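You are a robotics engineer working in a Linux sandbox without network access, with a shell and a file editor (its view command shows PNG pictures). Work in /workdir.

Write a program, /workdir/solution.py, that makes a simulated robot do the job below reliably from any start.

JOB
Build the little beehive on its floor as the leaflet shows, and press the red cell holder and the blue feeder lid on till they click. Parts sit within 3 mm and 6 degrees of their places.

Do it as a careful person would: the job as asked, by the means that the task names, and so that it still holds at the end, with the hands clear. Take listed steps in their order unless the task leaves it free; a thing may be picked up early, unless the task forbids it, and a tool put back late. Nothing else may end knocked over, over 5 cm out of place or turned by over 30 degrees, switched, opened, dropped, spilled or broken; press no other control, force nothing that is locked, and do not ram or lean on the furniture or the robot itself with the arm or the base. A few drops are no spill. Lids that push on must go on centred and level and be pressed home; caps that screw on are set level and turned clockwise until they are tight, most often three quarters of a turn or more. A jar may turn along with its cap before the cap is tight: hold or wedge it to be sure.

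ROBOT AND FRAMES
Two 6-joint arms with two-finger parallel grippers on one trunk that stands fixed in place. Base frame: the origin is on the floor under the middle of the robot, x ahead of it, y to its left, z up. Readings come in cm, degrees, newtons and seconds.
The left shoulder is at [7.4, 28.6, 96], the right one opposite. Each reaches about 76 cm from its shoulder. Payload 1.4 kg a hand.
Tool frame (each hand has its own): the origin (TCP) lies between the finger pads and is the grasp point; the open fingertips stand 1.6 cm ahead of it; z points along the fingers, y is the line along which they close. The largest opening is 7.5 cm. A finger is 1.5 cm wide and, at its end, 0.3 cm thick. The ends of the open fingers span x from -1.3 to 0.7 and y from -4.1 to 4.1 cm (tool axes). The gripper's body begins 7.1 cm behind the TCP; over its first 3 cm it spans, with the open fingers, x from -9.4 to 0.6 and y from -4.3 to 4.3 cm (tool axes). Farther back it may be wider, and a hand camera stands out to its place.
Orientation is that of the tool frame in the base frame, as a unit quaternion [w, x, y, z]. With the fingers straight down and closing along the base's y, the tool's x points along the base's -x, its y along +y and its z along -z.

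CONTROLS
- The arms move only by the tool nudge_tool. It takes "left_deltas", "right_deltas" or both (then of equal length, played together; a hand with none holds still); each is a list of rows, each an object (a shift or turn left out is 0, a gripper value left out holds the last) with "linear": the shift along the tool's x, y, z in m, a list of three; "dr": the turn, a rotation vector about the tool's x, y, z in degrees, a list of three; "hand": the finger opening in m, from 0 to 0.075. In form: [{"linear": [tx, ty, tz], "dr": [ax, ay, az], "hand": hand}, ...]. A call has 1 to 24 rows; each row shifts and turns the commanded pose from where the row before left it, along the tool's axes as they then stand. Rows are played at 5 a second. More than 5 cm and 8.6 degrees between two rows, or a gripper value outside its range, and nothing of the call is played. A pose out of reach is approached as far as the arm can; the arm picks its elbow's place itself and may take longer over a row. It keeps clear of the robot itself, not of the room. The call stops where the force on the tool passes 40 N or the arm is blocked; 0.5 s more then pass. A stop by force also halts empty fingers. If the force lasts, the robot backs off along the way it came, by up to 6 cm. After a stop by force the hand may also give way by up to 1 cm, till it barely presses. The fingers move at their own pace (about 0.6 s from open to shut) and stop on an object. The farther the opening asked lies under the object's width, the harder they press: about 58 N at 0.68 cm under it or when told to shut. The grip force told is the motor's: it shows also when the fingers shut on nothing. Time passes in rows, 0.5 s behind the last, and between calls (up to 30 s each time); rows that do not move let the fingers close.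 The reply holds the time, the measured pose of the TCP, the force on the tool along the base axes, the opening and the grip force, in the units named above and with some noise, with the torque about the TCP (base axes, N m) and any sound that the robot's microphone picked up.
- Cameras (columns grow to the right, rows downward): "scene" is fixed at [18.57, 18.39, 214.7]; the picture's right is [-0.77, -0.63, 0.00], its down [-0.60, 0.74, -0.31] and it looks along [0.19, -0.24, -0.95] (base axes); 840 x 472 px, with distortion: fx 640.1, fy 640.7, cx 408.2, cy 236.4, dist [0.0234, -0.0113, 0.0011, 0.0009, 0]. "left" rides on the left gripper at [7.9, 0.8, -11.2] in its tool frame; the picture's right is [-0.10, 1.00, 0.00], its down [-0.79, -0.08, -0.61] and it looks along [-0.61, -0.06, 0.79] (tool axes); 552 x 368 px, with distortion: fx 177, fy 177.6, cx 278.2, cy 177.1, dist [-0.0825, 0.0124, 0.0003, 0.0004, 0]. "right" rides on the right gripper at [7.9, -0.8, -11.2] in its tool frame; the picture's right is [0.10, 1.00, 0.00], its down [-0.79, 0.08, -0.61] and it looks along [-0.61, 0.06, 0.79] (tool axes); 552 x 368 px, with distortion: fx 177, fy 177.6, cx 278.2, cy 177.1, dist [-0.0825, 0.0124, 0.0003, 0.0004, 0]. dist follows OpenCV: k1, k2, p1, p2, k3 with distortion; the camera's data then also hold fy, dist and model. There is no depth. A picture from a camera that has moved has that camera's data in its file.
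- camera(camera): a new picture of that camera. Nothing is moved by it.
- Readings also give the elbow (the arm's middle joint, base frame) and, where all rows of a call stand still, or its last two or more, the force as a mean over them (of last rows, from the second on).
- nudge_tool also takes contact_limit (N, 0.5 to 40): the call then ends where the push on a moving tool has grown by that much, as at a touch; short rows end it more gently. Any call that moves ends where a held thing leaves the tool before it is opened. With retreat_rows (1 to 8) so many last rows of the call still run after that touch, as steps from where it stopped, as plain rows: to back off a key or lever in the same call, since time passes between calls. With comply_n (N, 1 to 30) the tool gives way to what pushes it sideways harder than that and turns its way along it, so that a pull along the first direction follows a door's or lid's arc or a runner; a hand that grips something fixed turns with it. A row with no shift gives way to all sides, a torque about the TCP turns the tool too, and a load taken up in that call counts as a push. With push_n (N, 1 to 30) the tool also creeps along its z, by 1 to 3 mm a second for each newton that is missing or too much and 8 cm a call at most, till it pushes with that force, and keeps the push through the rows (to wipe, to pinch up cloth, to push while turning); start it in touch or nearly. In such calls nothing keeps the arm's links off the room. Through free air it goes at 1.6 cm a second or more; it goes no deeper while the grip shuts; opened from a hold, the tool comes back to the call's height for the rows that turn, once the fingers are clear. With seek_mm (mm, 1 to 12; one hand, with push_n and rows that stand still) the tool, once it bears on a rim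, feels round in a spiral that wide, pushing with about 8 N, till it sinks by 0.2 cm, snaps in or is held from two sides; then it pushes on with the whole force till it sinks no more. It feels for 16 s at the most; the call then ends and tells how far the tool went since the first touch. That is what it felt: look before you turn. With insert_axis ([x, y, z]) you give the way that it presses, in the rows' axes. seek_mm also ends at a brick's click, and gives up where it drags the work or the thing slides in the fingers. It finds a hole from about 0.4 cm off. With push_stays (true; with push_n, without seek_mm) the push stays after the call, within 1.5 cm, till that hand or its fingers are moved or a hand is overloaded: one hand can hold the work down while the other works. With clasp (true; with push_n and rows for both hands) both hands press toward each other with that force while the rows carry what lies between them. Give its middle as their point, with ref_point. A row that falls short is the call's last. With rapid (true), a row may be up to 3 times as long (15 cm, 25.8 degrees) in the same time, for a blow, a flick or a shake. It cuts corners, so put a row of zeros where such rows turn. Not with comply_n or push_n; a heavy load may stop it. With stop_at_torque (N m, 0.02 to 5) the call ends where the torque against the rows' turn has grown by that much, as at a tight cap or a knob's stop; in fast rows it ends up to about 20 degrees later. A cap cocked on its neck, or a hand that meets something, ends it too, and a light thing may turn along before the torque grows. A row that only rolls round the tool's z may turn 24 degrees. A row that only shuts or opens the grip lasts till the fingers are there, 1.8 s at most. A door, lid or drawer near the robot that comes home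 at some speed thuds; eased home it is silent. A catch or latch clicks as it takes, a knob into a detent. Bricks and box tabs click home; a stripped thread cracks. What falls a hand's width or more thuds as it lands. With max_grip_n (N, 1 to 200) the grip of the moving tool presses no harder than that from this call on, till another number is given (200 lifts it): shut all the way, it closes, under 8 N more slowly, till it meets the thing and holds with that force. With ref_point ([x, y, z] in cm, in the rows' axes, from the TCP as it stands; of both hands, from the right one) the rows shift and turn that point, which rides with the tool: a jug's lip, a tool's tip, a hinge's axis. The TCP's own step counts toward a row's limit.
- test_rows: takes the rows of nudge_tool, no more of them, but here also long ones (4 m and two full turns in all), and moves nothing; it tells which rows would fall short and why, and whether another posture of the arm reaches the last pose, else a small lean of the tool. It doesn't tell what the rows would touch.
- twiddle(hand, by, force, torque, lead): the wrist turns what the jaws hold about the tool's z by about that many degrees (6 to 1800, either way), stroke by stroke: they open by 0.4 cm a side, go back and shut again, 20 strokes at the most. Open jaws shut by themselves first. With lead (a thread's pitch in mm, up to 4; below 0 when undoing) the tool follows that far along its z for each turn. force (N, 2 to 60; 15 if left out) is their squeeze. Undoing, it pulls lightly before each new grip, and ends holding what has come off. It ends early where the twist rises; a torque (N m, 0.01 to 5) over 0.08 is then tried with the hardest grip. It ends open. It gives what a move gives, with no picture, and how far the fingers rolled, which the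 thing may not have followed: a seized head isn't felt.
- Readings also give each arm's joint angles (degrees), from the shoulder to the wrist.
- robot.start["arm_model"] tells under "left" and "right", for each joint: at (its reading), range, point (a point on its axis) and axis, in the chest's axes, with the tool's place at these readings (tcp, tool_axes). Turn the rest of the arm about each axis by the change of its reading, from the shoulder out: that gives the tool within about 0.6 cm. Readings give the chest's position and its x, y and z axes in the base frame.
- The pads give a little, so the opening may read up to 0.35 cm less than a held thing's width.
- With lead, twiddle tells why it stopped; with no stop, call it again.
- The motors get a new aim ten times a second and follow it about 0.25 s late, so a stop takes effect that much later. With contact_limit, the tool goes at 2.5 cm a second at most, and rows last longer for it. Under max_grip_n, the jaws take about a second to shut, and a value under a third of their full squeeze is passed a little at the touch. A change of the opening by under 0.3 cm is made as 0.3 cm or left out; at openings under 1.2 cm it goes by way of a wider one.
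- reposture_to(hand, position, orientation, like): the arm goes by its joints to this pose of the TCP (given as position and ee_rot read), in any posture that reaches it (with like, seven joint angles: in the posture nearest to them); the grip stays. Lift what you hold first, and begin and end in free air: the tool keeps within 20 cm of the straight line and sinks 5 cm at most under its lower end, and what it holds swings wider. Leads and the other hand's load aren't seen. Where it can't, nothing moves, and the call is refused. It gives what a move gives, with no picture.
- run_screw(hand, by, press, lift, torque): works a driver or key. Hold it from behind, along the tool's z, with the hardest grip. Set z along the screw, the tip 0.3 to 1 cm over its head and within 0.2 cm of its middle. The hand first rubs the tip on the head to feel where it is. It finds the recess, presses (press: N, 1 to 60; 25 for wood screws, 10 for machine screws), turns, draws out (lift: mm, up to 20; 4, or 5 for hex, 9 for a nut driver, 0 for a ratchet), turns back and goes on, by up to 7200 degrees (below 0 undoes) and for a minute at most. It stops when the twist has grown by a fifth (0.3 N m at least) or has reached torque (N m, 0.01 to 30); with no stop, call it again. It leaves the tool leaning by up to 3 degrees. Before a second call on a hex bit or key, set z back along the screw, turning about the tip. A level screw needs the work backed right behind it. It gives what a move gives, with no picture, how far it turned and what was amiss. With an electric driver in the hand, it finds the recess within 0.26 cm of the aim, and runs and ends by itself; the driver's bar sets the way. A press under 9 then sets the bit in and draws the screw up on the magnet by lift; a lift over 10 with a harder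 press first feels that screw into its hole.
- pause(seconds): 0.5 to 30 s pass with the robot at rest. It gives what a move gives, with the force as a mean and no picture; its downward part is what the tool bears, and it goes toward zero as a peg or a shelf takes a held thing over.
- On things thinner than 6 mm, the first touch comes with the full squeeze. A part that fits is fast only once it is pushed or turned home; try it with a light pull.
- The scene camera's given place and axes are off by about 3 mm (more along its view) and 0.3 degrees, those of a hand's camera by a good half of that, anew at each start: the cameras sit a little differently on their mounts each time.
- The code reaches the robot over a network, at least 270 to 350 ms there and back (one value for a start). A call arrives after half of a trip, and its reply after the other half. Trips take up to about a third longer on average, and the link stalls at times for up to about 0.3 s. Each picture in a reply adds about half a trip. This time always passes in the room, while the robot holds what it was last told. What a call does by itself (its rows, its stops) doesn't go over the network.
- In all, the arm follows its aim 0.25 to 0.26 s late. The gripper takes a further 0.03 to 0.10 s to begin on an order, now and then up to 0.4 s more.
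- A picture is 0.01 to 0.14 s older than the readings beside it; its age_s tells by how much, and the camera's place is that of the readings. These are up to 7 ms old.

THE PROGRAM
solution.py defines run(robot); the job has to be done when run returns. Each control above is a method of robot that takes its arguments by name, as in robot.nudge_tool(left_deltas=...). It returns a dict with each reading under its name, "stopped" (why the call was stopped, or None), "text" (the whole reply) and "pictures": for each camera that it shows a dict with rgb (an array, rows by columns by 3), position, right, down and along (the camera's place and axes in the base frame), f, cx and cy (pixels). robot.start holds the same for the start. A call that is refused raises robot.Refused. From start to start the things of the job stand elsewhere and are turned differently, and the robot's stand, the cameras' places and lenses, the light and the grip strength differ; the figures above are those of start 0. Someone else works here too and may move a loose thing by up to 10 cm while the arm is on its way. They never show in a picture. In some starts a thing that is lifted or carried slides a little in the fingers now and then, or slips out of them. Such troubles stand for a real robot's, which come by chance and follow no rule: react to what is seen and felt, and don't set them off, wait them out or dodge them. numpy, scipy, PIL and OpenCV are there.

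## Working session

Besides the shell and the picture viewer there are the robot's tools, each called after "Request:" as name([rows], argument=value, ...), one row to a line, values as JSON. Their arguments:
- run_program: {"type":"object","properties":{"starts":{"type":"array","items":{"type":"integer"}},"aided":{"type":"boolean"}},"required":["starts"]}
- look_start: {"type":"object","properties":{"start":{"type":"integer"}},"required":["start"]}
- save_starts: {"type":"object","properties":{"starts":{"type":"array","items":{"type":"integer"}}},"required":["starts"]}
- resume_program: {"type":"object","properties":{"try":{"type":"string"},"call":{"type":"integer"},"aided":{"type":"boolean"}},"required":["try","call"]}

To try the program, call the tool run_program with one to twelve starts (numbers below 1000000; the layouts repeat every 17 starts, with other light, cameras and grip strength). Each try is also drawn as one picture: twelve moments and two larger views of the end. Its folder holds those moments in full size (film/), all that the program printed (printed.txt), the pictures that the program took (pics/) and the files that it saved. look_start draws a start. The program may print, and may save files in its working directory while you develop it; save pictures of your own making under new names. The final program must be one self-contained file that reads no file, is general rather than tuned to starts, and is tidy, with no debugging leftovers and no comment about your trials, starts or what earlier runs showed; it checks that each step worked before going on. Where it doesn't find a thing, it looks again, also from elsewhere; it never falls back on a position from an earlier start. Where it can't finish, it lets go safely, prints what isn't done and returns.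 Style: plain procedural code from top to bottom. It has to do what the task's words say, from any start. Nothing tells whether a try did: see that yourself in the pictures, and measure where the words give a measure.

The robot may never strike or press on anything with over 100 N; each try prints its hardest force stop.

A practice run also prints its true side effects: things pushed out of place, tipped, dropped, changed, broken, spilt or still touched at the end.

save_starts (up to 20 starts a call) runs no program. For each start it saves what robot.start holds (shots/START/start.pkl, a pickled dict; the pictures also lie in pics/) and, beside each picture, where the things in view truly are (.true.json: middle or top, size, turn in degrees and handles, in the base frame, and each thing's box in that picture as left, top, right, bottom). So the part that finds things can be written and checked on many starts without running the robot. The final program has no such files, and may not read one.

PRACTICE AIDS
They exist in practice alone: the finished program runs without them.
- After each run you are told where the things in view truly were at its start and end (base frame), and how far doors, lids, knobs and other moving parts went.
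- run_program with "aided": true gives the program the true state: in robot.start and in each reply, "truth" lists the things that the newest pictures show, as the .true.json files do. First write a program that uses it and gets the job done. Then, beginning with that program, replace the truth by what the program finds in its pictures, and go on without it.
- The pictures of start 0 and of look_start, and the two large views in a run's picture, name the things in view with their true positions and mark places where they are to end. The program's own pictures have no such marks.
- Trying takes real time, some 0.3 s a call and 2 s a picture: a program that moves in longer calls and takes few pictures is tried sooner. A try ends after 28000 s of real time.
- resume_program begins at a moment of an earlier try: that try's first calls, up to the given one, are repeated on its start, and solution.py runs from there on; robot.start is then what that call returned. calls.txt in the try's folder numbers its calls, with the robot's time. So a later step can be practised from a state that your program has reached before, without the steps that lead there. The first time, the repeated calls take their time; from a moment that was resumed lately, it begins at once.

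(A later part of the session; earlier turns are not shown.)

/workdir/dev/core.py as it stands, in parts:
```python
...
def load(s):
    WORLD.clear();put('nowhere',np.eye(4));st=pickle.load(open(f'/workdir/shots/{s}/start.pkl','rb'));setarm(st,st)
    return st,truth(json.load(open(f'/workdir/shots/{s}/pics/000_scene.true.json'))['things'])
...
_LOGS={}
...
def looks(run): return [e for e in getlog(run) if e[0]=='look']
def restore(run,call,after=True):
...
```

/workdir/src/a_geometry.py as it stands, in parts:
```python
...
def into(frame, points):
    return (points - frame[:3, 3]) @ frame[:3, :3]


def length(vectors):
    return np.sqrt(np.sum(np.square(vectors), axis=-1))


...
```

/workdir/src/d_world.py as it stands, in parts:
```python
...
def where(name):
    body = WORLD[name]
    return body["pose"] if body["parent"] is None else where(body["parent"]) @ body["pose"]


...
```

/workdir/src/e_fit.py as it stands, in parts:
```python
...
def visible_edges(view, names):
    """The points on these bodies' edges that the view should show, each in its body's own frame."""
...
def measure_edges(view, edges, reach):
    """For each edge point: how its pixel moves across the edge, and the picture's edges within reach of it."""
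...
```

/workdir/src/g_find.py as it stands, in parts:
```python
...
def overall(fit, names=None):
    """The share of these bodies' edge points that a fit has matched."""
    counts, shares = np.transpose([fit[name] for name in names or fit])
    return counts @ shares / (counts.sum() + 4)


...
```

```bash
cd /workdir; for s in 3 1 4; do echo "#### $s"; grep -v creep runs/015_start$s/trace.txt | grep -E "PEEK|bear|PUSH|===|TROUBLE|holder n|grip|plan|STOP|TEXT" | cut -c1-220 | head -90; done
```

```text
#### 3
[14 27s] plan holder ('left', '2.0 pitch 15 open 5.199999999999999 0')
[14 27s] plan holder ('left', '2.0 pitch 15 open 5.199999999999999 0')
[17 38s] look 0.4s all 0.87 l:0.88,1.1 | holder n101 s0.80 c0.96 e0.79 d0.02,0.0
[20 44s] look 0.3s all 0.85 l:0.05,0.1 | holder n103 s0.69 c0.86 e0.69 d0.01,0.0
[23 50s] grip left 0 2.62 56.1
[25 53s] look 0.3s all 0.86 l:0.02,0.1 | holder n65 s0.94 c0.84 e0.90 d0.46,0.5
[25 53s] === pick holder None
[32 70s] look 1.2s all 0.85 l:0.32,0.6 r:0.54,0.4 | holder n121 s0.68 c0.64 e0.68 d0.20,0.2 MISS [ 0.43  0.08  4.69 -0.27 -0.8  -0.  ] | crown n550 s0.93 c0.54 e0.92 d0.04,0.1
[37 79s] look 0.7s all 0.83 l:0.06,0.3 r:0.03,0.0 | holder n118 s0.65 c0.60 e0.66 d0.08,0.3 MISS [-0.07  0.1   1.3   0.    0.34  0.  ] | crown n480 s0.89 c0.53 e0.89 d0.01,0.0
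[41 86s] look 0.7s all 0.84 l:0.07,0.2 r:0.01,0.0 | holder n114 s0.63 c0.57 e0.64 d0.04,0.1 MISS [ 0.29 -0.15  1.03 -0.35 -0.11  0.  ] | crown n476 s0.89 c0.48 e0.89 d0.01,0.0
[44 89s] look 0.7s all 0.84 l:0.03,0.1 r:0.01,0.1 | holder n114 s0.76 c0.54 e0.76 d0.02,0.1 MISS [-0.21  0.16  0.24  0.49  1.28  0.  ] | crown n456 s0.90 c0.51 e0.89 d0.01,0.0
[44 89s] === pass_rim holder None
[47 93s] PEEK 0 ([31.6, 13.2, 75.8], [74.8, 76.8], 1) []
[48 96s] bear 9 [0.6, -1.0, 7.8] [31.85 13.47 77.68]
[50 96s] PEEK 9 ([31.6, 13.2, 75.8], [74.8, 76.8], 1) []
[51 98s] bear 15 [1.0, 0.2, 12.0] [31.74 13.44 77.63]
[53 98s] PEEK 15 ([31.6, 13.2, 75.8], [74.8, 76.8], 1) []
[54 100s] bear 20 [1.2, 0.5, 17.8] [31.66 13.38 77.59]
[56 100s] PEEK 20 ([31.6, 13.2, 75.8], [74.8, 76.8], 1) []
[57 103s] bear 25 [0.5, -1.3, 21.2] [31.53 13.48 77.48]
[59 103s] PEEK 25 ([31.6, 13.2, 75.8], [74.7, 76.8], 1) []
[60 105s] bear 29 [0.6, 0.1, 26.0] [31.35 13.52 77.37]
[62 105s] PEEK 29 ([31.6, 13.2, 75.8], [74.7, 76.8], 2) []
[63 108s] bear 32 [0.7, -1.0, 25.9] [31.19 13.59 77.14]
[65 108s] PEEK 32 ([31.6, 13.2, 75.8], [74.7, 76.8], 2) []
[66 110s] bear 35 [0.0, -0.1, 30.1] [31.19 13.6  77.06]
[68 110s] PEEK 35 ([31.6, 13.1, 75.8], [74.7, 76.8], 2) []
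[69 114s] bear 0 [0.5, 0.4, 2.4] [31.78 13.27 77.68]
[70 118s] PUSH 20 [-3.1, 3.4, 21.4] [31.78 13.27 77.53]
[72 118s] PEEK 20 ([31.6, 13.1, 75.8], [74.7, 76.9], 3) []
[73 122s] PUSH 26 [-4.4, 3.3, 27.1] [31.79 13.25 77.49]
[75 122s] PEEK 26 ([31.6, 13.1, 75.7], [74.6, 76.9], 4) []
[76 127s] PUSH 30 [-4.7, 2.6, 30.8] [31.7  13.29 77.23]
[78 127s] PEEK 30 ([31.6, 13.1, 75.7], [74.6, 76.9], 5) []
[80 130s] bear 0 [-0.2, -0.6, 1.0] [31.84 13.26 77.65]
[82 130s] PEEK end ([31.6, 13.1, 75.7], [74.6, 76.9], 6) []
[83 133s] grip left 4.82 4.83 0.0
[87 138s] look 0.7s all 0.85 l:0.04,0.1 r:0.03,0.1 | crown n502 s0.96 c0.53 e0.91 d0.02,0.0 | holder n162 s0.78 c0.82 e0.78 d0.29,1.6 MISS [-0.09 -0.07  0.37  1.39 -0.08  0.  ]
[87 138s] TROUBLE the holder doesn't sit right
[88 141s] bear 0 [0.1, -0.8, 0.7] [31.86 13.29 82.35]
[89 142s] bear 0 [0.3, 0.0, -0.6] [32.82 -7.33 90.88]
[96 153s] plan holder ('left', '1.1 pitch 8 open 5.199999999999999 0')
[96 153s] plan holder ('left', '1.1 pitch 8 open 5.199999999999999 0')
[99 163s] look 0.4s all 0.91 l:0.38,1.2 | crown n261 s0.95 c0.55 e0.91 d0.04,0.2 | holder n98 s0.83 c0.90 e0.81 d0.27,3.3 MISS [-0.07 -0.23  0.15  4.57 -0.86 -0.  ]
[102 168s] look 0.3s all 0.91 l:0.04,0.2 | crown n251 s0.94 c0.58 e0.92 d0.01,0.1 | holder n100 s0.88 c0.88 e0.86 d0.03,0.3 MISS [-0.05 -0.22  0.13  4.85 -0.86  0.  ]
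[104 173s] grip left 0 2.72 56.5
[107 178s] look 0.3s all 0.81 l:0.10,0.2 | holder n60 s0.98 c0.90 e0.93 d0.25,2.7 MISS [ 0.17 -0.44  4.06  7.14 -2.    0.  ]
[107 178s] === pick holder None
[114 192s] look 0.8s all 0.90 l:0.15,0.2 r:0.48,0.9 | holder n113 s0.69 c0.58 e0.69 d0.26,0.9 MISS [ 0.08 -0.11  4.3   1.29 -0.49  0.  ] | crown n514 s0.96 c0.55 e0.95 d0.38,0.1
[118 198s] look 0.6s all 0.86 l:0.04,0.2 r:0.02,0.0 | holder n110 s0.63 c0.56 e0.64 d0.07,0.4 MISS [ 0.05  0.13  1.18 -0.19  0.03 -0.  ] | crown n445 s0.85 c0.50 e0.85 d0.02,0.0
[122 205s] look 0.6s all 0.87 l:0.05,0.1 r:0.02,0.1 | holder n114 s0.68 c0.48 e0.68 d0.09,0.2 MISS [ 0.3  -0.18  0.98 -0.63 -0.41  0.  ] | crown n457 s0.87 c0.49 e0.86 d0.02,0.1
[125 209s] look 0.6s all 0.88 l:0.03,0.2 r:0.01,0.0 | holder n114 s0.75 c0.50 e0.74 d0.08,0.2 MISS [ 0.15 -0.25  0.89 -0.83  0.04  0.  ] | crown n450 s0.87 c0.53 e0.87 d0.01,0.0
[129 216s] look 0.6s all 0.88 l:0.03,0.1 r:0.02,0.1 | holder n117 s0.65 c0.46 e0.66 d0.02,0.2 MISS [ 0.21 -0.19  1.16 -0.73 -0.31  0.  ] | crown n453 s0.88 c0.48 e0.88 d0.01,0.0
[132 220s] look 0.6s all 0.89 l:0.03,0.1 r:0.01,0.0 | holder n105 s0.83 c0.49 e0.82 d0.03,0.3 MISS [-0.3   0.27  0.23  0.19  1.11  0.  ] | crown n441 s0.86 c0.51 e0.86 d0.01,0.0
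[132 220s] === pass_rim holder None
[136 226s] PEEK 0 ([30.9, 13.4, 75.8], [74.8, 76.9], 2) []
[137 228s] bear 9 [0.1, -0.1, 6.9] [31.02 13.42 77.05]
[139 228s] PEEK 9 ([30.9, 13.4, 75.8], [74.8, 76.9], 2) []
[140 231s] bear 15 [-0.2, -0.1, 12.7] [30.99 13.44 77.01]
[142 231s] PEEK 15 ([30.9, 13.4, 75.8], [74.8, 76.9], 2) []
[143 233s] bear 20 [2.0, -1.7, 19.0] [30.97 13.44 76.98]
[145 233s] PEEK 20 ([30.9, 13.4, 75.8], [74.8, 76.9], 2) []
[146 236s] bear 25 [0.9, 0.2, 22.0] [30.95 13.46 76.93]
[148 236s] PEEK 25 ([30.9, 13.4, 75.8], [74.8, 76.9], 2) []
[149 238s] bear 29 [0.4, 0.2, 24.8] [30.82 13.56 76.83]
[151 238s] PEEK 29 ([30.9, 13.4, 75.8], [74.8, 76.9], 2) []
[152 240s] bear 32 [0.1, 0.2, 28.1] [30.65 13.66 76.69]
[154 240s] PEEK 32 ([30.9, 13.4, 75.8], [74.8, 76.9], 1) []
[155 242s] bear 35 [1.7, -0.8, 30.6] [30.54 13.73 76.49]
[157 242s] PEEK 35 ([30.9, 13.4, 75.8], [74.8, 76.8], 1) []
[158 246s] bear 0 [-1.4, 0.9, 0.5] [31.03 13.42 77.07]
[159 250s] PUSH 20 [-3.5, 2.0, 21.1] [31.08 13.49 76.93]
[161 250s] PEEK 20 ([30.9, 13.4, 75.8], [74.8, 76.8], 1) []
[162 254s] PUSH 26 [-4.5, 2.2, 27.0] [31.1  13.48 76.89]
[164 254s] PEEK 26 ([31.0, 13.4, 75.8], [74.8, 76.8], 1) []
[165 259s] PUSH 30 [-4.1, 2.7, 30.4] [31.06 13.41 76.79]
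[167 259s] PEEK 30 ([31.0, 13.4, 75.8], [74.8, 76.8], 1) []
[169 262s] bear 0 [0.1, -0.4, 0.3] [31.13 13.39 77.09]
[171 262s] PEEK end ([31.0, 13.4, 75.8], [74.8, 76.8], 1) []
[172 265s] grip left 4.92 4.9 0.0
[176 270s] look 0.7s all 0.89 l:0.04,0.2 r:0.03,0.1 | crown n498 s0.95 c0.55 e0.91 d0.02,0.1 | holder n100 s0.73 c0.61 e0.73 d0.17,1.7 MISS [-0.32  0.51 -0.35 -0.68  2.06  0.  ]
[176 270s] TROUBLE the holder doesn't sit right
[177 273s] bear 0 [-0.2, 0.0, -0.3] [31.16 13.42 81.61]
[178 274s] bear 0 [-0.3, 0.4, -0.6] [31.42 -5.78 93.03]
[186 287s] plan holder ('left', '3.7 pitch 8 open 5.199999999999999 0')
[186 287s] plan holder ('left', '3.7 pitch 8 open 5.199999999999999 0')
[189 296s] look 0.4s all 0.88 l:0.47,1.0 | crown n321 s0.95 c0.51 e0.86 d0.08,0.2 | holder n65 s0.46 c0.37 e0.51 d0.24,0.7 MISS [-0.41  0.32 -0.47  0.02  1.89  0.  ]
[189 296s] look BOLD2.5 0.4s all 0.89 l:0.47,1.0 | crown n336 s0.95 c0.51 e0.89 d0.08,0.2 | holder n64 s0.61 c0.74 e0.63 d0.61,1.3 MISS [-0.4   1.05 -0.63 -1.59  2.98 -0.  ]
[191 300s] look 0.2s all 0.89 l:0.14,0.3 | crown n340 s0.95 c0.50 e0.89 d0.01,0.0 | holder n64 s0.59 c0.74 e0.62 d0.02,0.0 MISS [-0.41  1.04 -0.65 -1.58  2.99  0.  ]
[191 300s] look BOLD2.5 0.3s all 0.89 l:0.14,0.3 | crown n340 s0.95 c0.50 e0.90 d0.01,0.0 | holder n63 s0.63 c0.72 e0.65 d0.07,0.3 MISS [-0.4   1.04 -0.7  -1.86  3.15  0.  ]
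#### 1
[14 24s] plan holder ('left', '0.7 pitch 15 open 5.199999999999999 0')
[14 24s] plan holder ('left', '0.7 pitch 15 open 5.199999999999999 0')
[17 35s] look 0.5s all 0.87 l:0.72,0.5 | holder n100 s0.82 c0.98 e0.81 d0.02,0.0
[21 43s] look 0.4s all 0.86 l:0.18,0.3 | holder n103 s0.95 c0.94 e0.92 d0.03,0.0
[24 50s] grip left 0 2.6 59.5
[26 53s] look 0.3s all 0.88 l:0.11,0.2 | holder n64 s0.95 c0.76 e0.91 d0.33,0.4
[26 53s] === pick holder None
[32 65s] look 1.1s all 0.89 l:0.23,0.5 r:0.85,0.3 | holder n102 s0.70 c0.72 e0.70 d0.10,0.5 MISS [-0.28 -0.71  5.02 -0.5   0.24  0.  ] | crown n629 s0.99 c0.52 e0.99 d0.06,0.1
[36 72s] look 0.6s all 0.88 l:0.11,0.1 r:0.03,0.1 | holder n91 s0.77 c0.78 e0.76 d0.03,0.3 MISS [0.01 0.17 1.17 0.81 0.1  0.  ] | crown n567 s0.99 c0.41 e0.98 d0.03,0.0
[39 76s] look 0.6s all 0.88 l:0.03,0.1 r:0.01,0.0 | holder n90 s0.73 c0.73 e0.73 d0.00,0.1 MISS [ 0.1  -0.26  1.22 -0.16 -0.01  0.  ] | crown n579 s0.98 c0.45 e0.98 d0.01,0.0
[42 80s] look 0.6s all 0.89 l:0.03,0.1 r:0.03,0.1 | holder n86 s0.85 c0.79 e0.83 d0.01,0.1 MISS [-0.05  0.22  0.29  1.2   0.43 -0.  ] | crown n530 s0.98 c0.41 e0.98 d0.01,0.0
[42 80s] === pass_rim holder None
[46 86s] PEEK 0 ([40.7, 12.2, 75.8], [74.8, 76.8], 1) []
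[47 89s] bear 9 [0.6, 0.0, 8.4] [40.62 12.49 77.53]
[49 89s] PEEK 9 ([40.7, 12.2, 75.8], [74.8, 76.8], 1) []
[50 92s] bear 15 [1.2, -0.2, 13.9] [40.59 12.52 77.49]
[52 92s] PEEK 15 ([40.7, 12.2, 75.8], [74.8, 76.8], 1) []
[53 94s] bear 20 [0.0, 0.2, 18.0] [40.55 12.53 77.44]
[55 94s] PEEK 20 ([40.7, 12.2, 75.8], [74.7, 76.8], 1) []
[56 96s] bear 25 [-0.8, 0.5, 23.4] [40.48 12.57 77.37]
[58 96s] PEEK 25 ([40.7, 12.2, 75.8], [74.7, 76.8], 2) []
[59 99s] bear 29 [-0.4, 0.9, 27.4] [40.28 12.71 77.24]
[61 99s] PEEK 29 ([40.7, 12.2, 75.8], [74.7, 76.8], 2) []
[62 102s] bear 32 [0.5, 0.8, 29.3] [40.1  12.78 76.85]
[64 102s] PEEK 32 ([40.7, 12.2, 75.8], [74.7, 76.8], 2) []
[65 104s] bear 35 [-1.1, 1.0, 33.0] [40.09 12.77 76.82]
[67 104s] PEEK 35 ([40.7, 12.2, 75.8], [74.7, 76.8], 2) []
[68 109s] bear 0 [0.3, -0.8, 2.8] [40.7  12.5  77.52]
[69 113s] PUSH 20 [-3.5, 2.5, 21.0] [40.71 12.5  77.41]
[71 113s] PEEK 20 ([40.7, 12.2, 75.8], [74.7, 76.8], 3) []
[72 117s] PUSH 26 [-5.9, 2.8, 27.2] [40.76 12.52 77.35]
[74 117s] PEEK 26 ([40.8, 12.2, 75.8], [74.7, 76.9], 4) []
[75 122s] PUSH 30 [-5.5, 2.9, 29.9] [40.74 12.52 77.21]
[77 122s] PEEK 30 ([40.8, 12.2, 75.7], [74.6, 76.9], 5) []
[79 126s] bear 0 [1.6, -0.2, -0.2] [40.77 12.37 77.52]
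[81 126s] PEEK end ([40.8, 12.2, 75.7], [74.6, 76.9], 5) []
[82 128s] grip left 4.800000000000001 4.82 0.0
[86 133s] look 0.7s all 0.90 l:0.10,0.2 r:0.04,0.1 | crown n572 s0.99 c0.44 e0.94 d0.02,0.1 | holder n159 s0.77 c0.87 e0.77 d0.16,0.9 MISS [ 0.12 -0.08  0.37  0.71  1.36  0.  ]
[86 133s] TROUBLE the holder doesn't sit right
[87 136s] bear 0 [-1.2, 0.7, -0.8] [40.98 12.3  82.14]
[88 138s] bear 0 [1.0, 0.2, 0.1] [40.38 -4.75 94.94]
[95 148s] plan holder ('left', '0.8 pitch 8 open 5.199999999999999 0')
[95 148s] plan holder ('left', '0.8 pitch 8 open 5.199999999999999 0')
[98 158s] look 0.4s all 0.78 l:0.53,0.4 | crown n281 s0.93 c0.42 e0.92 d0.05,0.1 | holder n98 s0.91 c0.90 e0.88 d0.27,2.5 MISS [ 0.05 -0.22  0.15  2.87  2.59 -0.  ]
[100 161s] look 0.3s all 0.80 l:0.08,0.3 | crown n266 s0.93 c0.44 e0.91 d0.01,0.0 | holder n102 s0.89 c0.88 e0.87 d0.03,0.2 MISS [ 0.03 -0.23  0.14  3.08  2.66 -0.  ]
[102 166s] grip left 0 2.7 58.4
[105 171s] look 0.3s all 0.81 l:0.12,0.2 | holder n60 s0.90 c0.92 e0.86 d0.16,2.3 MISS [ 0.1  -0.04  3.91  5.05  3.65  0.  ]
[105 171s] === pick holder None
[112 186s] look 1.1s all 0.89 l:0.10,0.0 r:0.84,0.6 | holder n87 s0.76 c0.63 e0.75 d0.02,0.8 MISS [-0.28 -0.32  4.96  0.18  1.11 -0.  ] | crown n575 s0.96 c0.50 e0.96 d0.06,0.1
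[116 193s] look 0.7s all 0.85 l:0.08,0.2 r:0.03,0.1 | holder n82 s0.79 c0.70 e0.78 d0.06,0.2 MISS [-0.01 -0.15  1.38  0.64  0.31 -0.  ] | crown n528 s0.95 c0.45 e0.94 d0.01,0.1
[119 197s] look 0.7s all 0.85 l:0.03,0.1 r:0.01,0.0 | holder n83 s0.80 c0.74 e0.78 d0.01,0.3 MISS [-0.07 -0.16  1.11  0.95  0.56 -0.  ] | crown n517 s0.96 c0.44 e0.95 d0.01,0.0
[122 202s] look 0.7s all 0.85 l:0.01,0.1 r:0.02,0.1 | holder n83 s0.78 c0.71 e0.77 d0.01,0.2 MISS [-0.06 -0.21  1.12  1.05  0.68  0.  ] | crown n510 s0.94 c0.44 e0.93 d0.00,0.0
[125 206s] look 0.7s all 0.85 l:0.02,0.0 r:0.02,0.1 | holder n77 s0.88 c0.76 e0.86 d0.04,0.1 MISS [ 0.05  0.34  0.25  2.44  0.46 -0.  ] | crown n473 s0.95 c0.40 e0.94 d0.00,0.0
[125 206s] === pass_rim holder None
[129 212s] PEEK 0 ([40.6, 12.1, 75.8], [74.8, 76.8], 1) []
[130 214s] bear 9 [1.1, -0.3, 8.8] [40.75 12.24 77.01]
[132 214s] PEEK 9 ([40.6, 12.1, 75.8], [74.8, 76.8], 1) []
[133 217s] bear 15 [0.2, 1.1, 14.0] [40.67 12.24 76.95]
[135 217s] PEEK 15 ([40.6, 12.1, 75.8], [74.8, 76.8], 1) []
[136 220s] bear 20 [-0.2, 1.1, 18.2] [40.65 12.24 76.91]
[138 220s] PEEK 20 ([40.6, 12.1, 75.8], [74.8, 76.8], 1) []
[139 222s] bear 25 [-0.1, 0.1, 23.7] [40.65 12.27 76.89]
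[141 222s] PEEK 25 ([40.6, 12.1, 75.8], [74.8, 76.8], 1) []
[142 225s] bear 29 [-0.4, 1.2, 26.6] [40.56 12.31 76.8 ]
[144 225s] PEEK 29 ([40.6, 12.1, 75.8], [74.8, 76.8], 1) []
[145 227s] bear 32 [0.0, 2.0, 30.5] [40.26 12.45 76.43]
[147 227s] PEEK 32 ([40.6, 12.1, 75.8], [74.7, 76.8], 1) []
[148 230s] bear 35 [-0.3, 0.1, 33.9] [40.24 12.47 76.33]
[150 230s] PEEK 35 ([40.6, 12.1, 75.8], [74.7, 76.8], 1) []
[151 234s] bear 0 [0.0, 0.7, 3.5] [40.77 12.24 77.04]
[152 238s] PUSH 20 [-4.5, 3.9, 21.9] [40.79 12.24 76.88]
[154 238s] PEEK 20 ([40.6, 12.1, 75.8], [74.7, 76.8], 2) []
[155 243s] PUSH 26 [-3.8, 1.6, 25.1] [40.82 12.23 76.84]
[157 243s] PEEK 26 ([40.6, 12.1, 75.8], [74.7, 76.9], 2) []
[158 248s] PUSH 30 [-5.0, 1.8, 30.6] [40.81 12.26 76.74]
[160 248s] PEEK 30 ([40.6, 12.1, 75.8], [74.7, 76.9], 2) []
[162 251s] bear 0 [0.9, -0.2, 0.8] [40.9  12.29 77.01]
[164 251s] PEEK end ([40.6, 12.1, 75.8], [74.7, 76.9], 3) []
[165 254s] grip left 4.1 4.09 0.0
[169 259s] look 0.7s all 0.88 l:0.08,0.2 r:0.05,0.1 | crown n542 s0.94 c0.48 e0.90 d0.01,0.1 | holder n164 s0.79 c0.89 e0.79 d0.36,2.4 MISS [ 0.03 -0.13  0.4   3.64  0.15  0.  ]
[169 259s] TROUBLE the holder doesn't sit right
[170 262s] bear 0 [-0.2, 1.8, -0.2] [40.97 12.12 81.58]
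[171 263s] bear 0 [0.4, 0.4, 0.1] [35.99 -5.16 93.1 ]
[179 275s] plan holder ('left', '0.8 pitch 8 open 5.199999999999999 0')
[179 275s] plan holder ('left', '0.8 pitch 8 open 5.199999999999999 0')
[182 285s] look 0.4s all 0.80 l:0.31,0.3 | crown n285 s0.95 c0.46 e0.95 d0.05,0.1 | holder n99 s0.97 c0.89 e0.94 d0.30,2.6 MISS [-0.06 -0.14  0.11  6.25 -0.06 -0.  ]
[184 289s] look 0.3s all 0.84 l:0.11,0.1 | crown n264 s0.91 c0.45 e0.92 d0.01,0.1 | holder n100 s0.95 c0.90 e0.92 d0.03,0.2 MISS [-0.09 -0.13  0.1   6.41 -0.03 -0.  ]
[186 294s] grip left 0 2.63 58.5
[188 298s] STOPPED nudge_tool stopped in row 8 (left hand): the held thing left the tool; the commanded pose is now the measured one
[188 298s] TEXT stopped in row 8 (left hand): the held thing left the tool; the commanded pose is now the measured one
#### 4
[14 28s] plan holder ('left', '1.2 pitch 15 open 5.199999999999999 0')
[14 28s] plan holder ('left', '1.2 pitch 15 open 5.199999999999999 0')
[17 38s] look 0.5s all 0.52 l:1.08,0.7 | holder n100 s0.23 c0.00 e0.29 d0.39,0.0
[17 38s] look BOLD2.5 0.4s all 0.80 l:1.63,0.3 | holder n99 s0.21 c0.00 e0.27 d0.86,0.0
[17 38s] look BOLD5 0.5s all 0.57 l:0.43,2.3 | holder n96 s0.21 c0.00 e0.27 d2.04,0.0
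[17 38s] TROUBLE the holder isn't where it was expected
[18 41s] bear 0 [2.4, -0.8, 0.7] [41.5  -3.5  81.57]
[19 43s] bear 0 [0.9, -0.1, -0.1] [ 27.79 -20.35 107.2 ]
[27 54s] plan holder ('right', '1.5 pitch 8 open 5.199999999999999 0')
[27 54s] plan holder ('right', '1.5 pitch 8 open 5.199999999999999 0')
[30 66s] look 0.4s all 0.84 r:0.22,0.8 | holder n97 s0.71 c0.96 e0.71 d0.03,0.0
[32 69s] look 0.2s all 0.82 r:0.08,0.1 | holder n101 s0.71 c0.97 e0.71 d0.00,0.0
[35 76s] grip right 0 2.62 56.3
[37 79s] look 0.2s all 0.85 r:0.06,0.1 | holder n60 s0.95 c0.97 e0.91 d0.70,2.1
[37 79s] === pick holder None
[44 93s] look 1.0s all 0.81 l:0.69,0.4 r:0.14,0.7 | holder n101 s0.51 c0.74 e0.54 d0.07,0.2 MISS [-0.08 -0.09  4.67 -0.31 -0.2  -0.  ] | crown n674 s0.95 c0.47 e0.95 d0.06,0.0
[44 93s] look BOLD2.5 1.0s all 0.81 l:0.69,0.4 r:0.13,0.7 | holder n97 s0.54 c0.71 e0.56 d0.20,1.1 MISS [-0.07  0.    4.58  0.53 -0.63 -0.  ] | crown n682 s0.95 c0.47 e0.95 d0.06,0.0
[44 93s] look BOLD5 1.0s all 0.82 l:0.69,0.4 r:0.13,0.7 | holder n91 s0.79 c0.91 e0.78 d0.82,9.2 MISS [-0.03 -0.76  5.26 -9.44 -1.36  0.  ] | crown n685 s0.95 c0.48 e0.95 d0.07,0.0
[49 105s] look 0.8s all 0.85 l:0.05,0.1 r:0.06,0.2 | holder n90 s0.77 c0.72 e0.76 d0.08,0.5 MISS [-0.01  0.03  1.46 -0.08 -0.34 -0.  ] | crown n672 s0.94 c0.43 e0.94 d0.01,0.0
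[52 110s] look 0.6s all 0.84 l:0.02,0.1 r:0.02,0.1 | holder n90 s0.68 c0.64 e0.68 d0.01,0.2 MISS [-0.04  0.19  1.05  0.36 -0.31  0.  ] | crown n665 s0.94 c0.45 e0.94 d0.00,0.0
[55 113s] look 0.6s all 0.85 l:0.02,0.0 r:0.02,0.1 | holder n77 s0.78 c0.62 e0.77 d0.07,0.1 MISS [-0.02 -0.23  0.3  -0.82 -0.39 -0.  ] | crown n622 s0.93 c0.47 e0.92 d0.03,0.5
[55 113s] === pass_rim holder None
[59 120s] PEEK 0 ([36.3, 6.7, 75.5], [74.2, 76.8], 10) []
[60 123s] bear 9 [0.3, 0.1, 8.4] [35.31  7.42 76.97]
[62 123s] PEEK 9 ([36.3, 6.7, 75.5], [74.2, 76.8], 10) []
[63 126s] bear 15 [0.7, 0.6, 13.3] [35.24  7.34 76.77]
[65 126s] PEEK 15 ([36.3, 6.7, 75.4], [74.1, 76.7], 10) []
[66 129s] bear 20 [-0.6, -0.3, 18.0] [35.15  7.24 76.6 ]
[68 129s] PEEK 20 ([36.3, 6.7, 75.3], [74.1, 76.6], 10) []
[69 132s] bear 25 [0.9, 0.5, 22.6] [34.94  7.03 76.34]
[71 132s] PEEK 25 ([36.3, 6.7, 75.3], [74.1, 76.6], 10) []
[72 135s] bear 29 [0.4, 0.9, 26.0] [34.86  6.94 76.09]
[74 135s] PEEK 29 ([36.3, 6.7, 75.3], [74.1, 76.6], 10) []
[75 138s] bear 32 [0.7, 1.4, 30.1] [34.71  6.87 75.75]
[77 138s] PEEK 32 ([36.3, 6.7, 75.3], [74.1, 76.6], 9) []
[78 140s] STOPPED nudge_tool stopped in row 3 (right hand): the arm was blocked; the commanded pose is now the measured one
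[78 140s] TEXT stopped in row 3 (right hand): the arm was blocked; the commanded pose is now the measured one
[79 142s] TROUBLE the right arm was hindered
[80 143s] bear 0 [0.4, 1.2, -0.7] [35.45  7.48 76.97]
[82 143s] PEEK end ([36.3, 6.7, 75.3], [74.1, 76.6], 9) []
[83 146s] grip right 4.82 4.83 0.0
[87 151s] look 0.6s all 0.83 l:0.05,0.2 r:0.02,0.2 | crown n670 s0.91 c0.43 e0.89 d0.04,0.0 | holder n149 s0.79 c0.76 e0.79 d0.12,2.9 MISS [-0.01 -0.1   0.08  2.19  0.64  0.  ]
[87 151s] TROUBLE the holder doesn't sit right
[88 154s] bear 0 [-0.1, -0.3, -0.8] [34.38 25.4  93.75]
[89 155s] bear 0 [-0.4, -2.2, -0.4] [35.52  7.48 81.46]
[97 168s] plan holder ('left', '1.1 pitch 8 open 5.199999999999999 0')
[97 168s] plan holder ('left', '1.1 pitch 8 open 5.199999999999999 0')
[100 178s] look 0.5s all 0.86 l:1.00,0.8 | crown n353 s0.97 c0.57 e0.96 d0.04,0.1 | holder n68 s0.93 c0.85 e0.89 d0.17,1.8 MISS [ 0.03 -0.09 -0.09  3.63  1.64  0.  ]
[103 183s] look 0.3s all 0.84 l:0.06,0.1 | crown n330 s0.95 c0.60 e0.94 d0.01,0.0 | holder n82 s0.95 c0.86 e0.92 d0.03,0.1 MISS [ 0.05 -0.07 -0.08  3.68  1.76 -0.  ]
[106 191s] grip left 0 2.69 55.5
[109 196s] look 0.3s all 0.75 l:0.08,0.1 | holder n58 s1.00 c0.78 e0.94 d0.32,1.5 MISS [0.21 0.02 3.34 5.01 1.16 0.  ]
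[109 196s] === pick holder None
[116 212s] look 1.1s all 0.67 l:0.29,0.4 r:0.49,1.0 | holder n101 s0.67 c0.78 e0.68 d0.03,0.8 MISS [-0.41 -0.65  4.87  0.52  0.13 -0.  ] | crown n651 s0.22 c0.20 e0.23 d0.42,0.6
[116 212s] look BOLD2.5 1.1s all 0.67 l:0.28,0.4 r:0.47,1.0 | holder n104 s0.68 c0.77 e0.69 d0.09,3.0 MISS [-0.77 -0.92  4.86  2.67  0.04 -0.  ] | crown n659 s0.25 c0.21 e0.26 d0.71,3.9
[116 212s] look BOLD5 1.1s all 0.68 l:0.24,0.4 r:0.46,1.0 | holder n106 s0.75 c0.73 e0.74 d0.15,4.6 MISS [-0.44 -2.67  4.79  4.24 -0.26 -0.  ] | crown n660 s0.28 c0.19 e0.29 d2.47,0.7
[116 212s] TROUBLE the crown isn't where it was expected
[117 218s] bear 0 [-1.4, -0.4, -2.1] [35.2   7.35 81.89]
[118 219s] bear 0 [-0.1, 0.1, 0.2] [43.23 -6.39 86.66]
[126 232s] look 1.8s all 0.73 l:0.54,0.6 r:0.27,1.2 | holder n60 s0.98 c0.77 e0.93 d0.10,2.0
```

```bash
cd /workdir; cat dev/zoom.py dev/core.py; python - <<'E'
import json,glob
f=sorted(glob.glob('shots/0/pics/*scene*.true.json')+glob.glob('shots/0/*scene*.true.json'))
print(f)
for t in json.load(open(f[0])) if isinstance(json.load(open(f[0])),list) else json.load(open(f[0])).values():
    print(t)
E
```

```text
from core import *
run=sys.argv[1];name=sys.argv[2];half=int(sys.argv[3]);ims=[]
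for c in sys.argv[4:]:
    V,e=restore(run,int(c))
    for v in V:
        if 'scene' in v['camera']: continue
        ims+=crop(v,carried(where(name),PARTS[name]['rims'][-1]['key']),half,max(2,300//half),others_than('leaflet'))
save(ims,4)
import sys,glob,pickle,json,time
sys.path.insert(0,'/workdir/dev')
for f in sorted(glob.glob('/workdir/src/*.py')): exec(compile(open(f).read(),f,'exec'))
np.set_printoptions(precision=2,suppress=True,linewidth=170)
TN={'hive floor':'floor','floor grille':'grille','entrance block':'block','brood box':'box','dummy board':'dummy','crown board':'crown','feeder dish':'dish','feeder cup':'cup','hive roof':'roof','queen cell holder':'holder','feeder lid':'lid','frame stand':'stand'}
def truth(th):
    out={};k=0
    for t in th:
        n=TN.get(t['name'])
        if t['name']=='comb frame': k+=1;n=f'frame {k}'
        if n is None: continue
        out[n]=shifted(*t['centre'][:2],t['foot_top_z'][0])@turned(z=t['yaw'])@shifted(y=1.5*(n=='floor'))
    return out
def draw(view,names,sc=2,flip=True):
    im=cv2.resize(view['image'].astype(np.uint8)[...,::-1],None,fx=sc,fy=sc,interpolation=cv2.INTER_CUBIC)
    for n,(p,a) in visible_edges(view,names).items():
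        for u in project(view,carried(where(n),p))[0]:
            cv2.circle(im,tuple(np.rint(((u+.5)*sc-.5)*8).astype(int).tolist()),5,(255,0,255),-1,cv2.LINE_AA,3)
    return np.ascontiguousarray(im[::-1,::-1]) if flip and 'scene' not in view['camera'] else im
def save(ims,nc,name='s'):
    H=max(i.shape[0] for i in ims);W=max(i.shape[1] for i in ims)
    ims=[np.pad(i,((0,H-i.shape[0]),(0,W-i.shape[1]),(0,0))) for i in ims]
    while len(ims)%nc: ims.append(ims[0]*0)
    cv2.imwrite(f'/workdir/v/{name}.png',np.vstack([np.hstack(ims[i:i+nc]) for i in range(0,len(ims),nc)]))
def setarm(r,st):
    for h in HANDS:
        ARMS[h].update(joints=read_joints(r,h),opening=r[h+'_opening']);put(h,tool_at(h,ARMS[h]['joints']))
        WORLD[h+' camera']={'parent':h,'pose':inverse(tool_at(h,read_joints(st,h)))@camera_pose(st['pictures'][h])}
    put('scene camera',camera_pose(st['pictures']['scene']))
def plot(series,title='',W=300,H=220):
    im=np.full((H,W,3),255,np.uint8);lo=min(np.min(s) for s in series);hi=max(np.max(s) for s in series)+1e-6;n=max(len(s) for s in series)
    for s,c in zip(series,[(0,0,0),(0,0,255),(255,0,0),(0,160,0),(200,0,200),(0,140,255)]):
        P=np.c_[10+np.arange(len(s))*(W-20)/max(1,n-1),H-10-(np.array(s)-lo)/(hi-lo)*(H-35)].astype(np.int32)
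        cv2.polylines(im,[P],False,c,1,cv2.LINE_AA)
        for p in P: cv2.circle(im,tuple(p.tolist()),1,c,-1)
    cv2.putText(im,f'{title} {lo:.2f}..{hi:.2f}',(5,15),0,.45,(0,0,0),1);cv2.rectangle(im,(0,0),(W-1,H-1),(128,128,128));return im
def load(s):
    WORLD.clear();put('nowhere',np.eye(4));st=pickle.load(open(f'/workdir/shots/{s}/start.pkl','rb'));setarm(st,st)
    return st,truth(json.load(open(f'/workdir/shots/{s}/pics/000_scene.true.json'))['things'])
import copy
_LOGS={}
def getlog(run):
    if run not in _LOGS: _LOGS[run]=pickle.load(open(f'/workdir/runs/{run}/log.pkl','rb'))
    return _LOGS[run]
def looks(run): return [e for e in getlog(run) if e[0]=='look']
def restore(run,call,after=True):
    e=next(e for e in looks(run) if e[1]>=call);W,A=copy.deepcopy(e[4 if after else 3])[:2]
    WORLD.clear();WORLD.update(W)
    if len(e[3])>2: TABLE_TINT.update(e[4][2]);BUILT[:]=e[4][3]
    for g in getlog(run):
        if g[0]=='ground' and g[1]<=e[1]+3: GROUND.update(g[2])
    for h in HANDS: ARMS[h].clear();ARMS[h].update(A[h])
    V=[]
    for c,cam,meta in e[2]:
        f=picfile(run,c);assert cam in f;V.append(make_view(cam,{**meta,'rgb':cv2.imread(f)[...,::-1]}))
    return V,e
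def crop(view,point,half=60,sc=5,names=None):
    u=np.rint(project(view,np.array([point],float))[0][0]).astype(int);out=[]
    for ns in ([],) if names is None else ([],names):
        im=np.pad(draw(view,ns,sc,False),((300*sc,)*2,(300*sc,)*2,(0,0)));x,y=(np.clip(u,-150,700)+300)*sc
        im=im[y-half*sc*3//4:y+half*sc*3//4,x-half*sc:x+half*sc];out.append(np.ascontiguousarray(im[::-1,::-1]) if 'scene' not in view['camera'] else im)
    return out

_PF={}
def picfile(run,c):
    if run not in _PF:
        calls=[p[0] for e in looks(run) for p in e[2]]+[e[1] for e in getlog(run) if e[0]=='pic']
        allc=[int(l.split()[0]) for l in open(f'/workdir/runs/{run}/calls.txt') if l.split()[-1]=='camera' or 'camera' in l]
        fs=sorted((f for f in glob.glob(f'/workdir/runs/{run}/pics/*.png') if '/000_' not in f),key=lambda f:int(f.split('/')[-1].split('_')[0]))
        _PF[run]=dict(zip(allc[::-1],fs[::-1]))
    return _PF[run][c]
['shots/0/pics/000_scene.true.json']
0.0
[{'name': 'hive floor', 'centre': [57.9, -14.2, 75.9], 'size': [17.8, 16.0, 3.9], 'yaw': -86.0, 'tilt': 0, 'foot_top_z': [74.0, 77.9], 'box': [312, 167, 406, 260]}, {'name': 'floor grille', 'centre': [37.2, -5.5, 74.8], 'size': [9.6, 6.6, 1.6], 'yaw': -95.0, 'tilt': 0, 'foot_top_z': [74.0, 75.6], 'box': [404, 277, 434, 312]}, {'name': 'entrance block', 'centre': [44.3, -15.2, 74.8], 'size': [6.8, 1.2, 1.6], 'yaw': 51.0, 'tilt': 0, 'foot_top_z': [74.0, 75.5], 'box': [397, 244, 427, 256]}, {'name': 'brood box', 'centre': [64.3, -39.0, 78.9], 'size': [17.8, 13.0, 9.8], 'yaw': 119.0, 'tilt': 0, 'foot_top_z': [74.0, 83.7], 'box': [376, 73, 445, 166]}, {'name': 'comb frame', 'centre': [40.5, -32.5, 79.0], 'size': [1.6, 12.0, 7.6], 'yaw': -92.0, 'tilt': 0, 'foot_top_z': [75.2, 82.8], 'box': [452, 173, 498, 219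]}, {'name': 'comb frame', 'centre': [40.4, -35.9, 79.0], 'size': [1.6, 12.0, 7.6], 'yaw': -92.0, 'tilt': 0, 'foot_top_z': [75.2, 82.8], 'box': [462, 163, 508, 205]}, {'name': 'comb frame', 'centre': [40.1, -42.7, 79.0], 'size': [1.6, 12.0, 7.6], 'yaw': -92.0, 'tilt': 0, 'foot_top_z': [75.2, 82.8], 'box': [481, 143, 527, 184]}, {'name': 'comb frame', 'centre': [40.0, -46.1, 79.0], 'size': [1.6, 12.0, 7.6], 'yaw': -92.0, 'tilt': 0, 'foot_top_z': [75.2, 82.8], 'box': [491, 132, 537, 173]}, {'name': 'dummy board', 'centre': [40.3, -39.3, 79.0], 'size': [1.6, 12.0, 7.6], 'yaw': -92.0, 'tilt': 0, 'foot_top_z': [75.2, 82.8], 'box': [471, 153, 517, 195]}, {'name': 'crown board', 'centre': [40.6, 11.2, 75.2], 'size': [17.8, 13.0, 2.4], 'yaw': -85.0, 'tilt': 0, 'foot_top_z': [74.0, 76.4], 'box': [300, 300, 373, 403]}, {'name': 'feeder dish', 'centre': [36.3, -18.6, 75.5], 'size': [6.0, 6.0, 3.0], 'yaw': -104.0, 'tilt': 0, 'foot_top_z': [74.0, 77.0], 'box': [435, 245, 463, 273]}, {'name': 'feeder cup', 'centre': [48.9, -26.9, 74.9], 'size': [2.5, 2.5, 1.9], 'yaw': -166.0, 'tilt': 0, 'foot_top_z': [74.0, 75.9], 'box': [424, 195, 434, 207]}, {'name': 'hive roof', 'centre': [61.8, 12.2, 77.9], 'size': [20.0, 15.2, 7.8], 'yaw': -170.0, 'tilt': 0, 'foot_top_z': [74.0, 81.8], 'box': [210, 237, 329, 344]}, {'name': 'queen cell holder', 'centre': [43.9, -23.3, 75.0], 'size': [2.8, 2.8, 2.0], 'yaw': -117.0, 'tilt': 0, 'foot_top_z': [74.0, 76.0], 'box': [430, 218, 443, 231]}, {'name': 'feeder lid', 'centre': [52.8, 28.3, 74.9], 'size': [6.0, 6.0, 1.8], 'yaw': -175.0, 'tilt': 0, 'foot_top_z': [74.0, 75.8], 'box': [239, 362, 267, 391]}, {'name': 'frame stand', 'centre': [40.3, -39.3, 78.1], 'size': [17.0, 12.6, 8.2], 'yaw': -92.0, 'tilt': 0, 'foot_top_z': [74.0, 82.2], 'box': [447, 131, 539,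 228]}]
```

```bash
cd /workdir/dev; export OMP_NUM_THREADS=1 OPENBLAS_NUM_THREADS=1; python zoom.py 015_start3 holder 30 20 25 37 44 87
```

```text
(no output)
```

View /workdir/v/s.png

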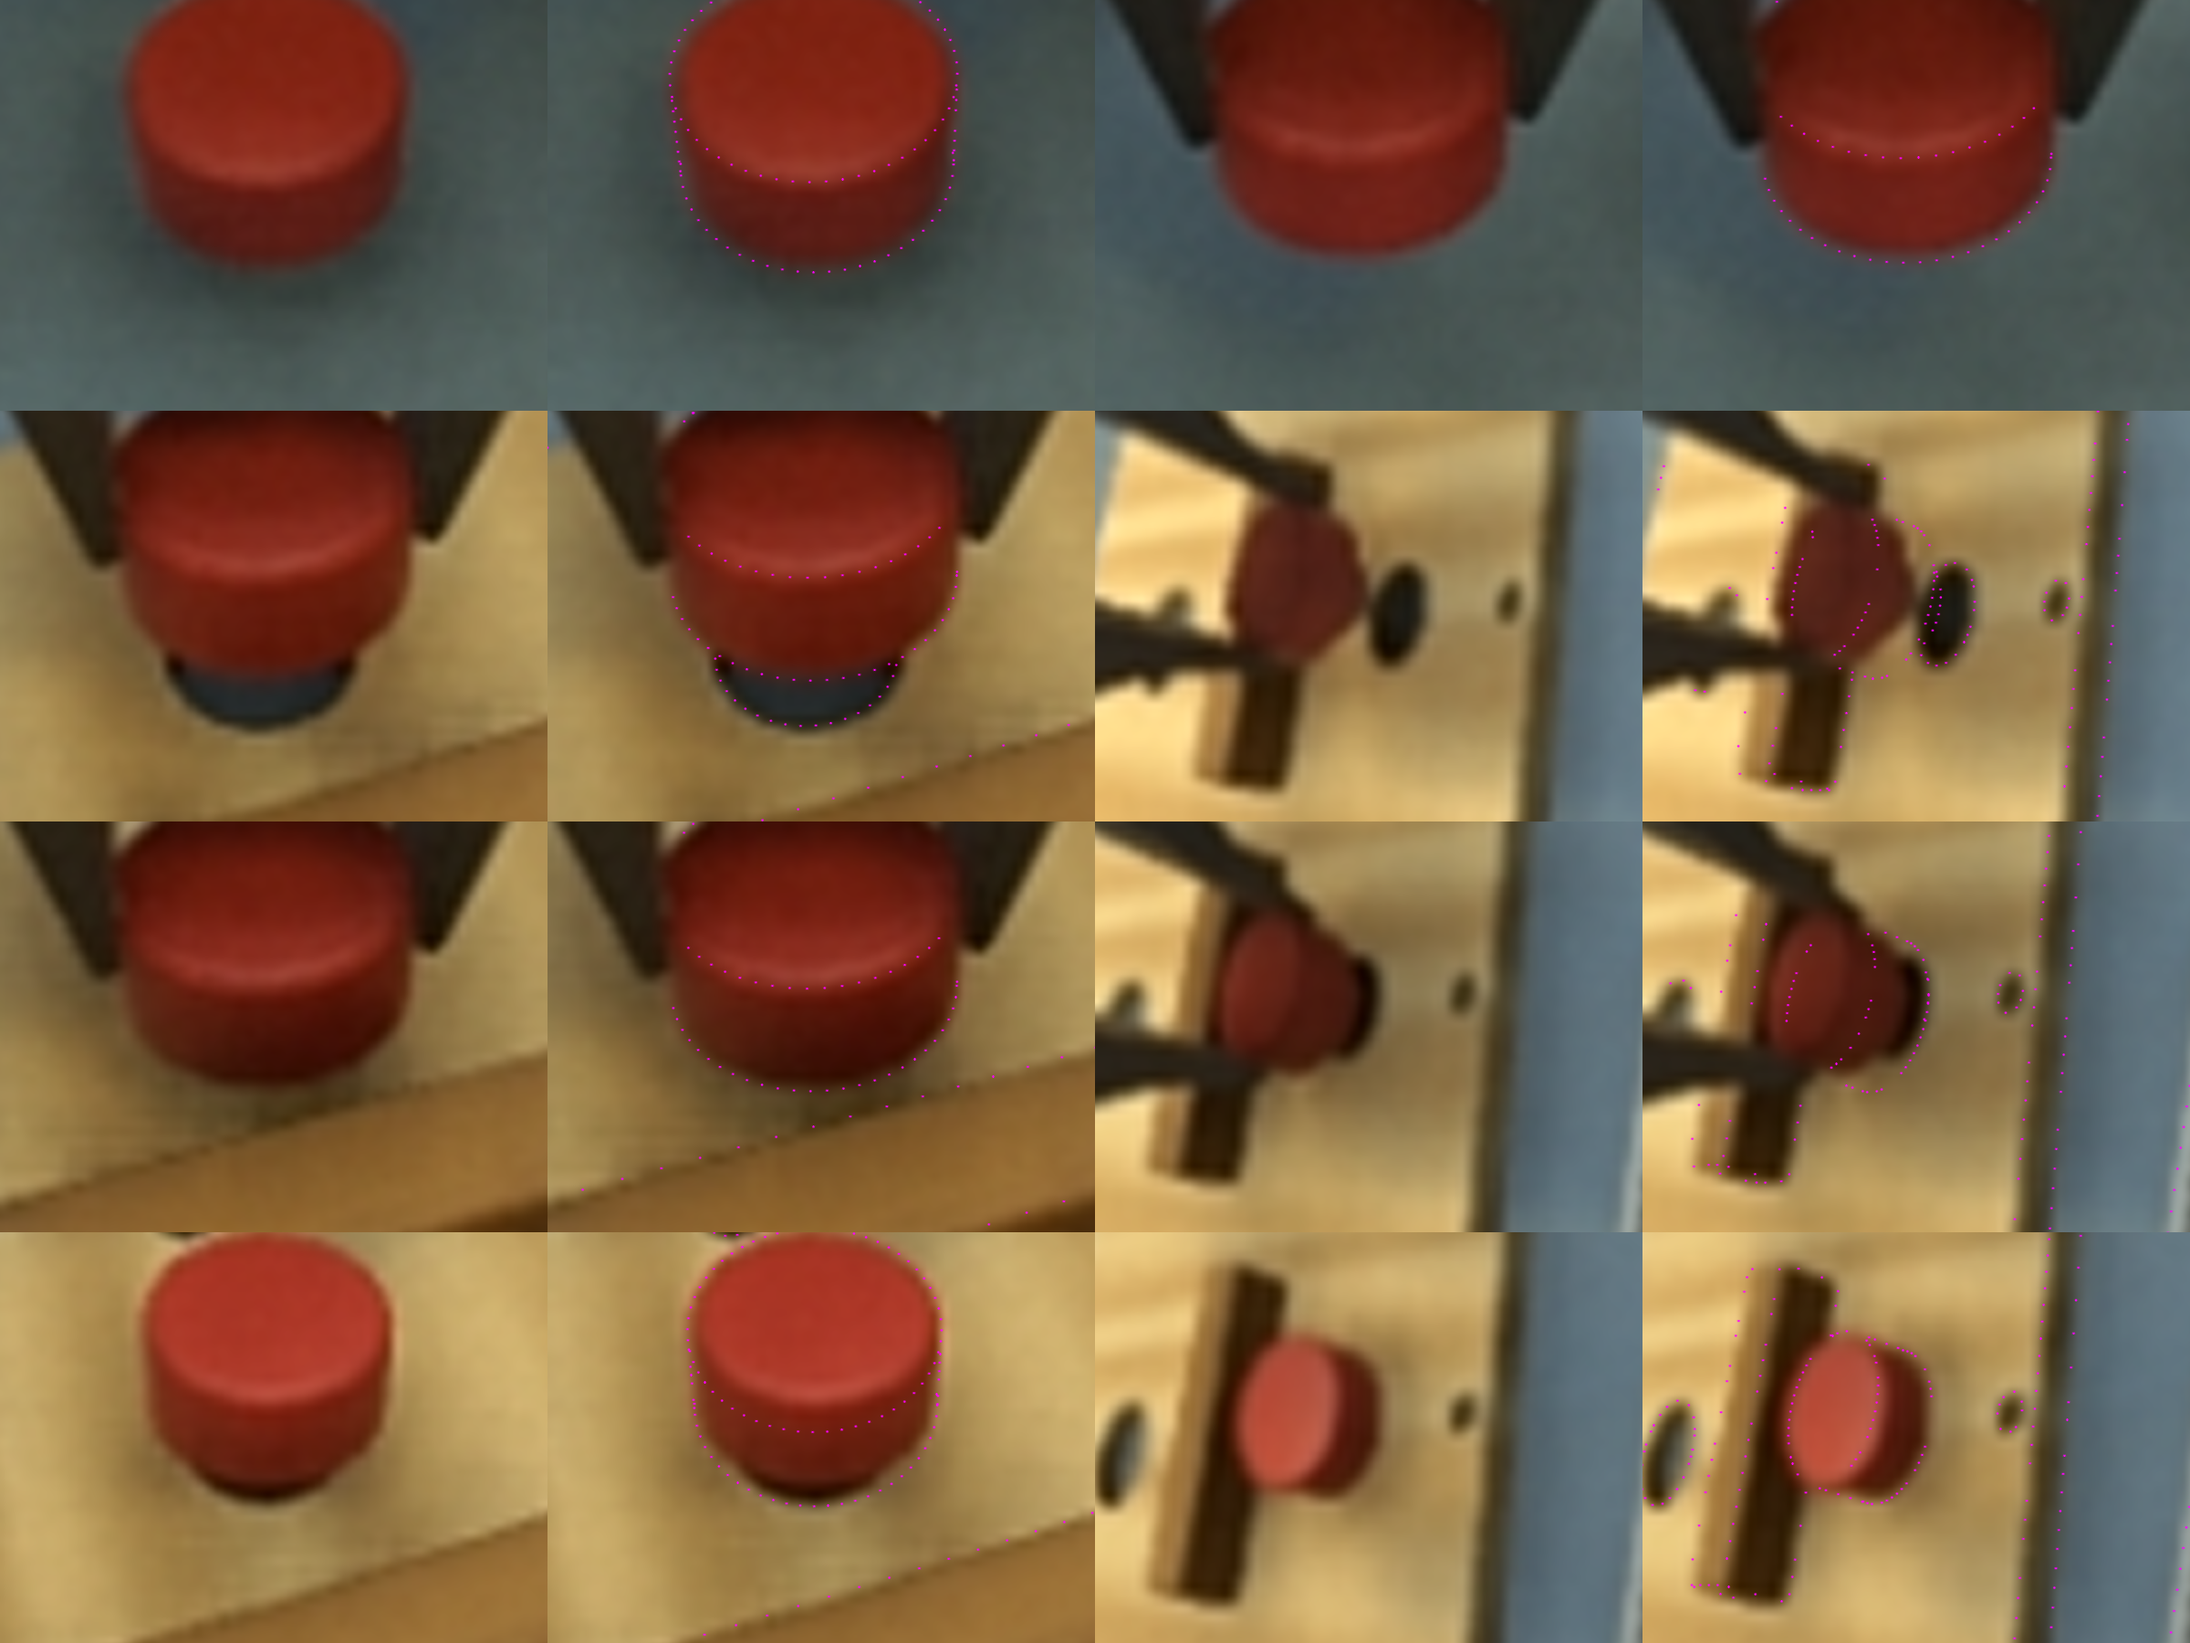

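```bash
cd /workdir/dev; export OMP_NUM_THREADS=1 OPENBLAS_NUM_THREADS=1; cat > cal.py <<'E'
from core import *
import os
names=sys.argv[1].split(',')
runs=[os.path.basename(d) for d in sorted(glob.glob('/workdir/runs/01[345]_*')) if os.path.exists(d+'/log.pkl')]
data={n:[] for n in names}
for run in runs:
    for e in looks(run):
        W=e[4][0]
        todo=[]
        for n in names:
            if n in W and W[n]['parent'] is None and e[6].get(n,(0,0))[1]>0.6:
                for c,cam,meta in e[2]:
                    if cam!='scene' and length(np.array(meta['position'])-W[n]['pose'][:3,3])<24: todo.append((n,cam))
        if not todo or len(e)>8 and e[8]!=1: continue
        V,_=restore(run,e[1])
        if overall(e[6])<0.75: continue
        for n,cam in todo:
            v=next(v for v in V if cam in v['camera'])
            ed=visible_edges(v,[n])
            if not ed or len(ed[n][0])<30: continue
            f=measure_edges(v,ed,3)
            data[n].append((ed[n][0],ed[n][1],f['push']@where(n)[:3,:3],f['offset'],f['quality'],into(where(n),where(v['camera'])[:3,3]),run,e[1]))
    _=globals()['_LOGS'].clear() if '_LOGS' in globals() else None
    import core; core._LOGS.clear()
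pickle.dump(data,open('/tmp/cal.pkl','wb'));print({n:len(d) for n,d in data.items()})
E
time python cal.py holder,cup,lid,dish,block,grille
```

```text
Traceback (most recent call last):
  File "/workdir/dev/cal.py", line 15, in <module>
    V,_=restore(run,e[1])
        ~~~~~~~^^^^^^^^^^
  File "/workdir/dev/core.py", line 55, in restore
    f=picfile(run,c);assert cam in f;V.append(make_view(cam,{**meta,'rgb':cv2.imread(f)[...,::-1]}))
  File "/workdir/dev/core.py", line 71, in picfile
    return _PF[run][c]
           ~~~~~~~~^^^
KeyError: 316

real	0m8.922s
user	0m8.220s
sys	0m0.475s
```

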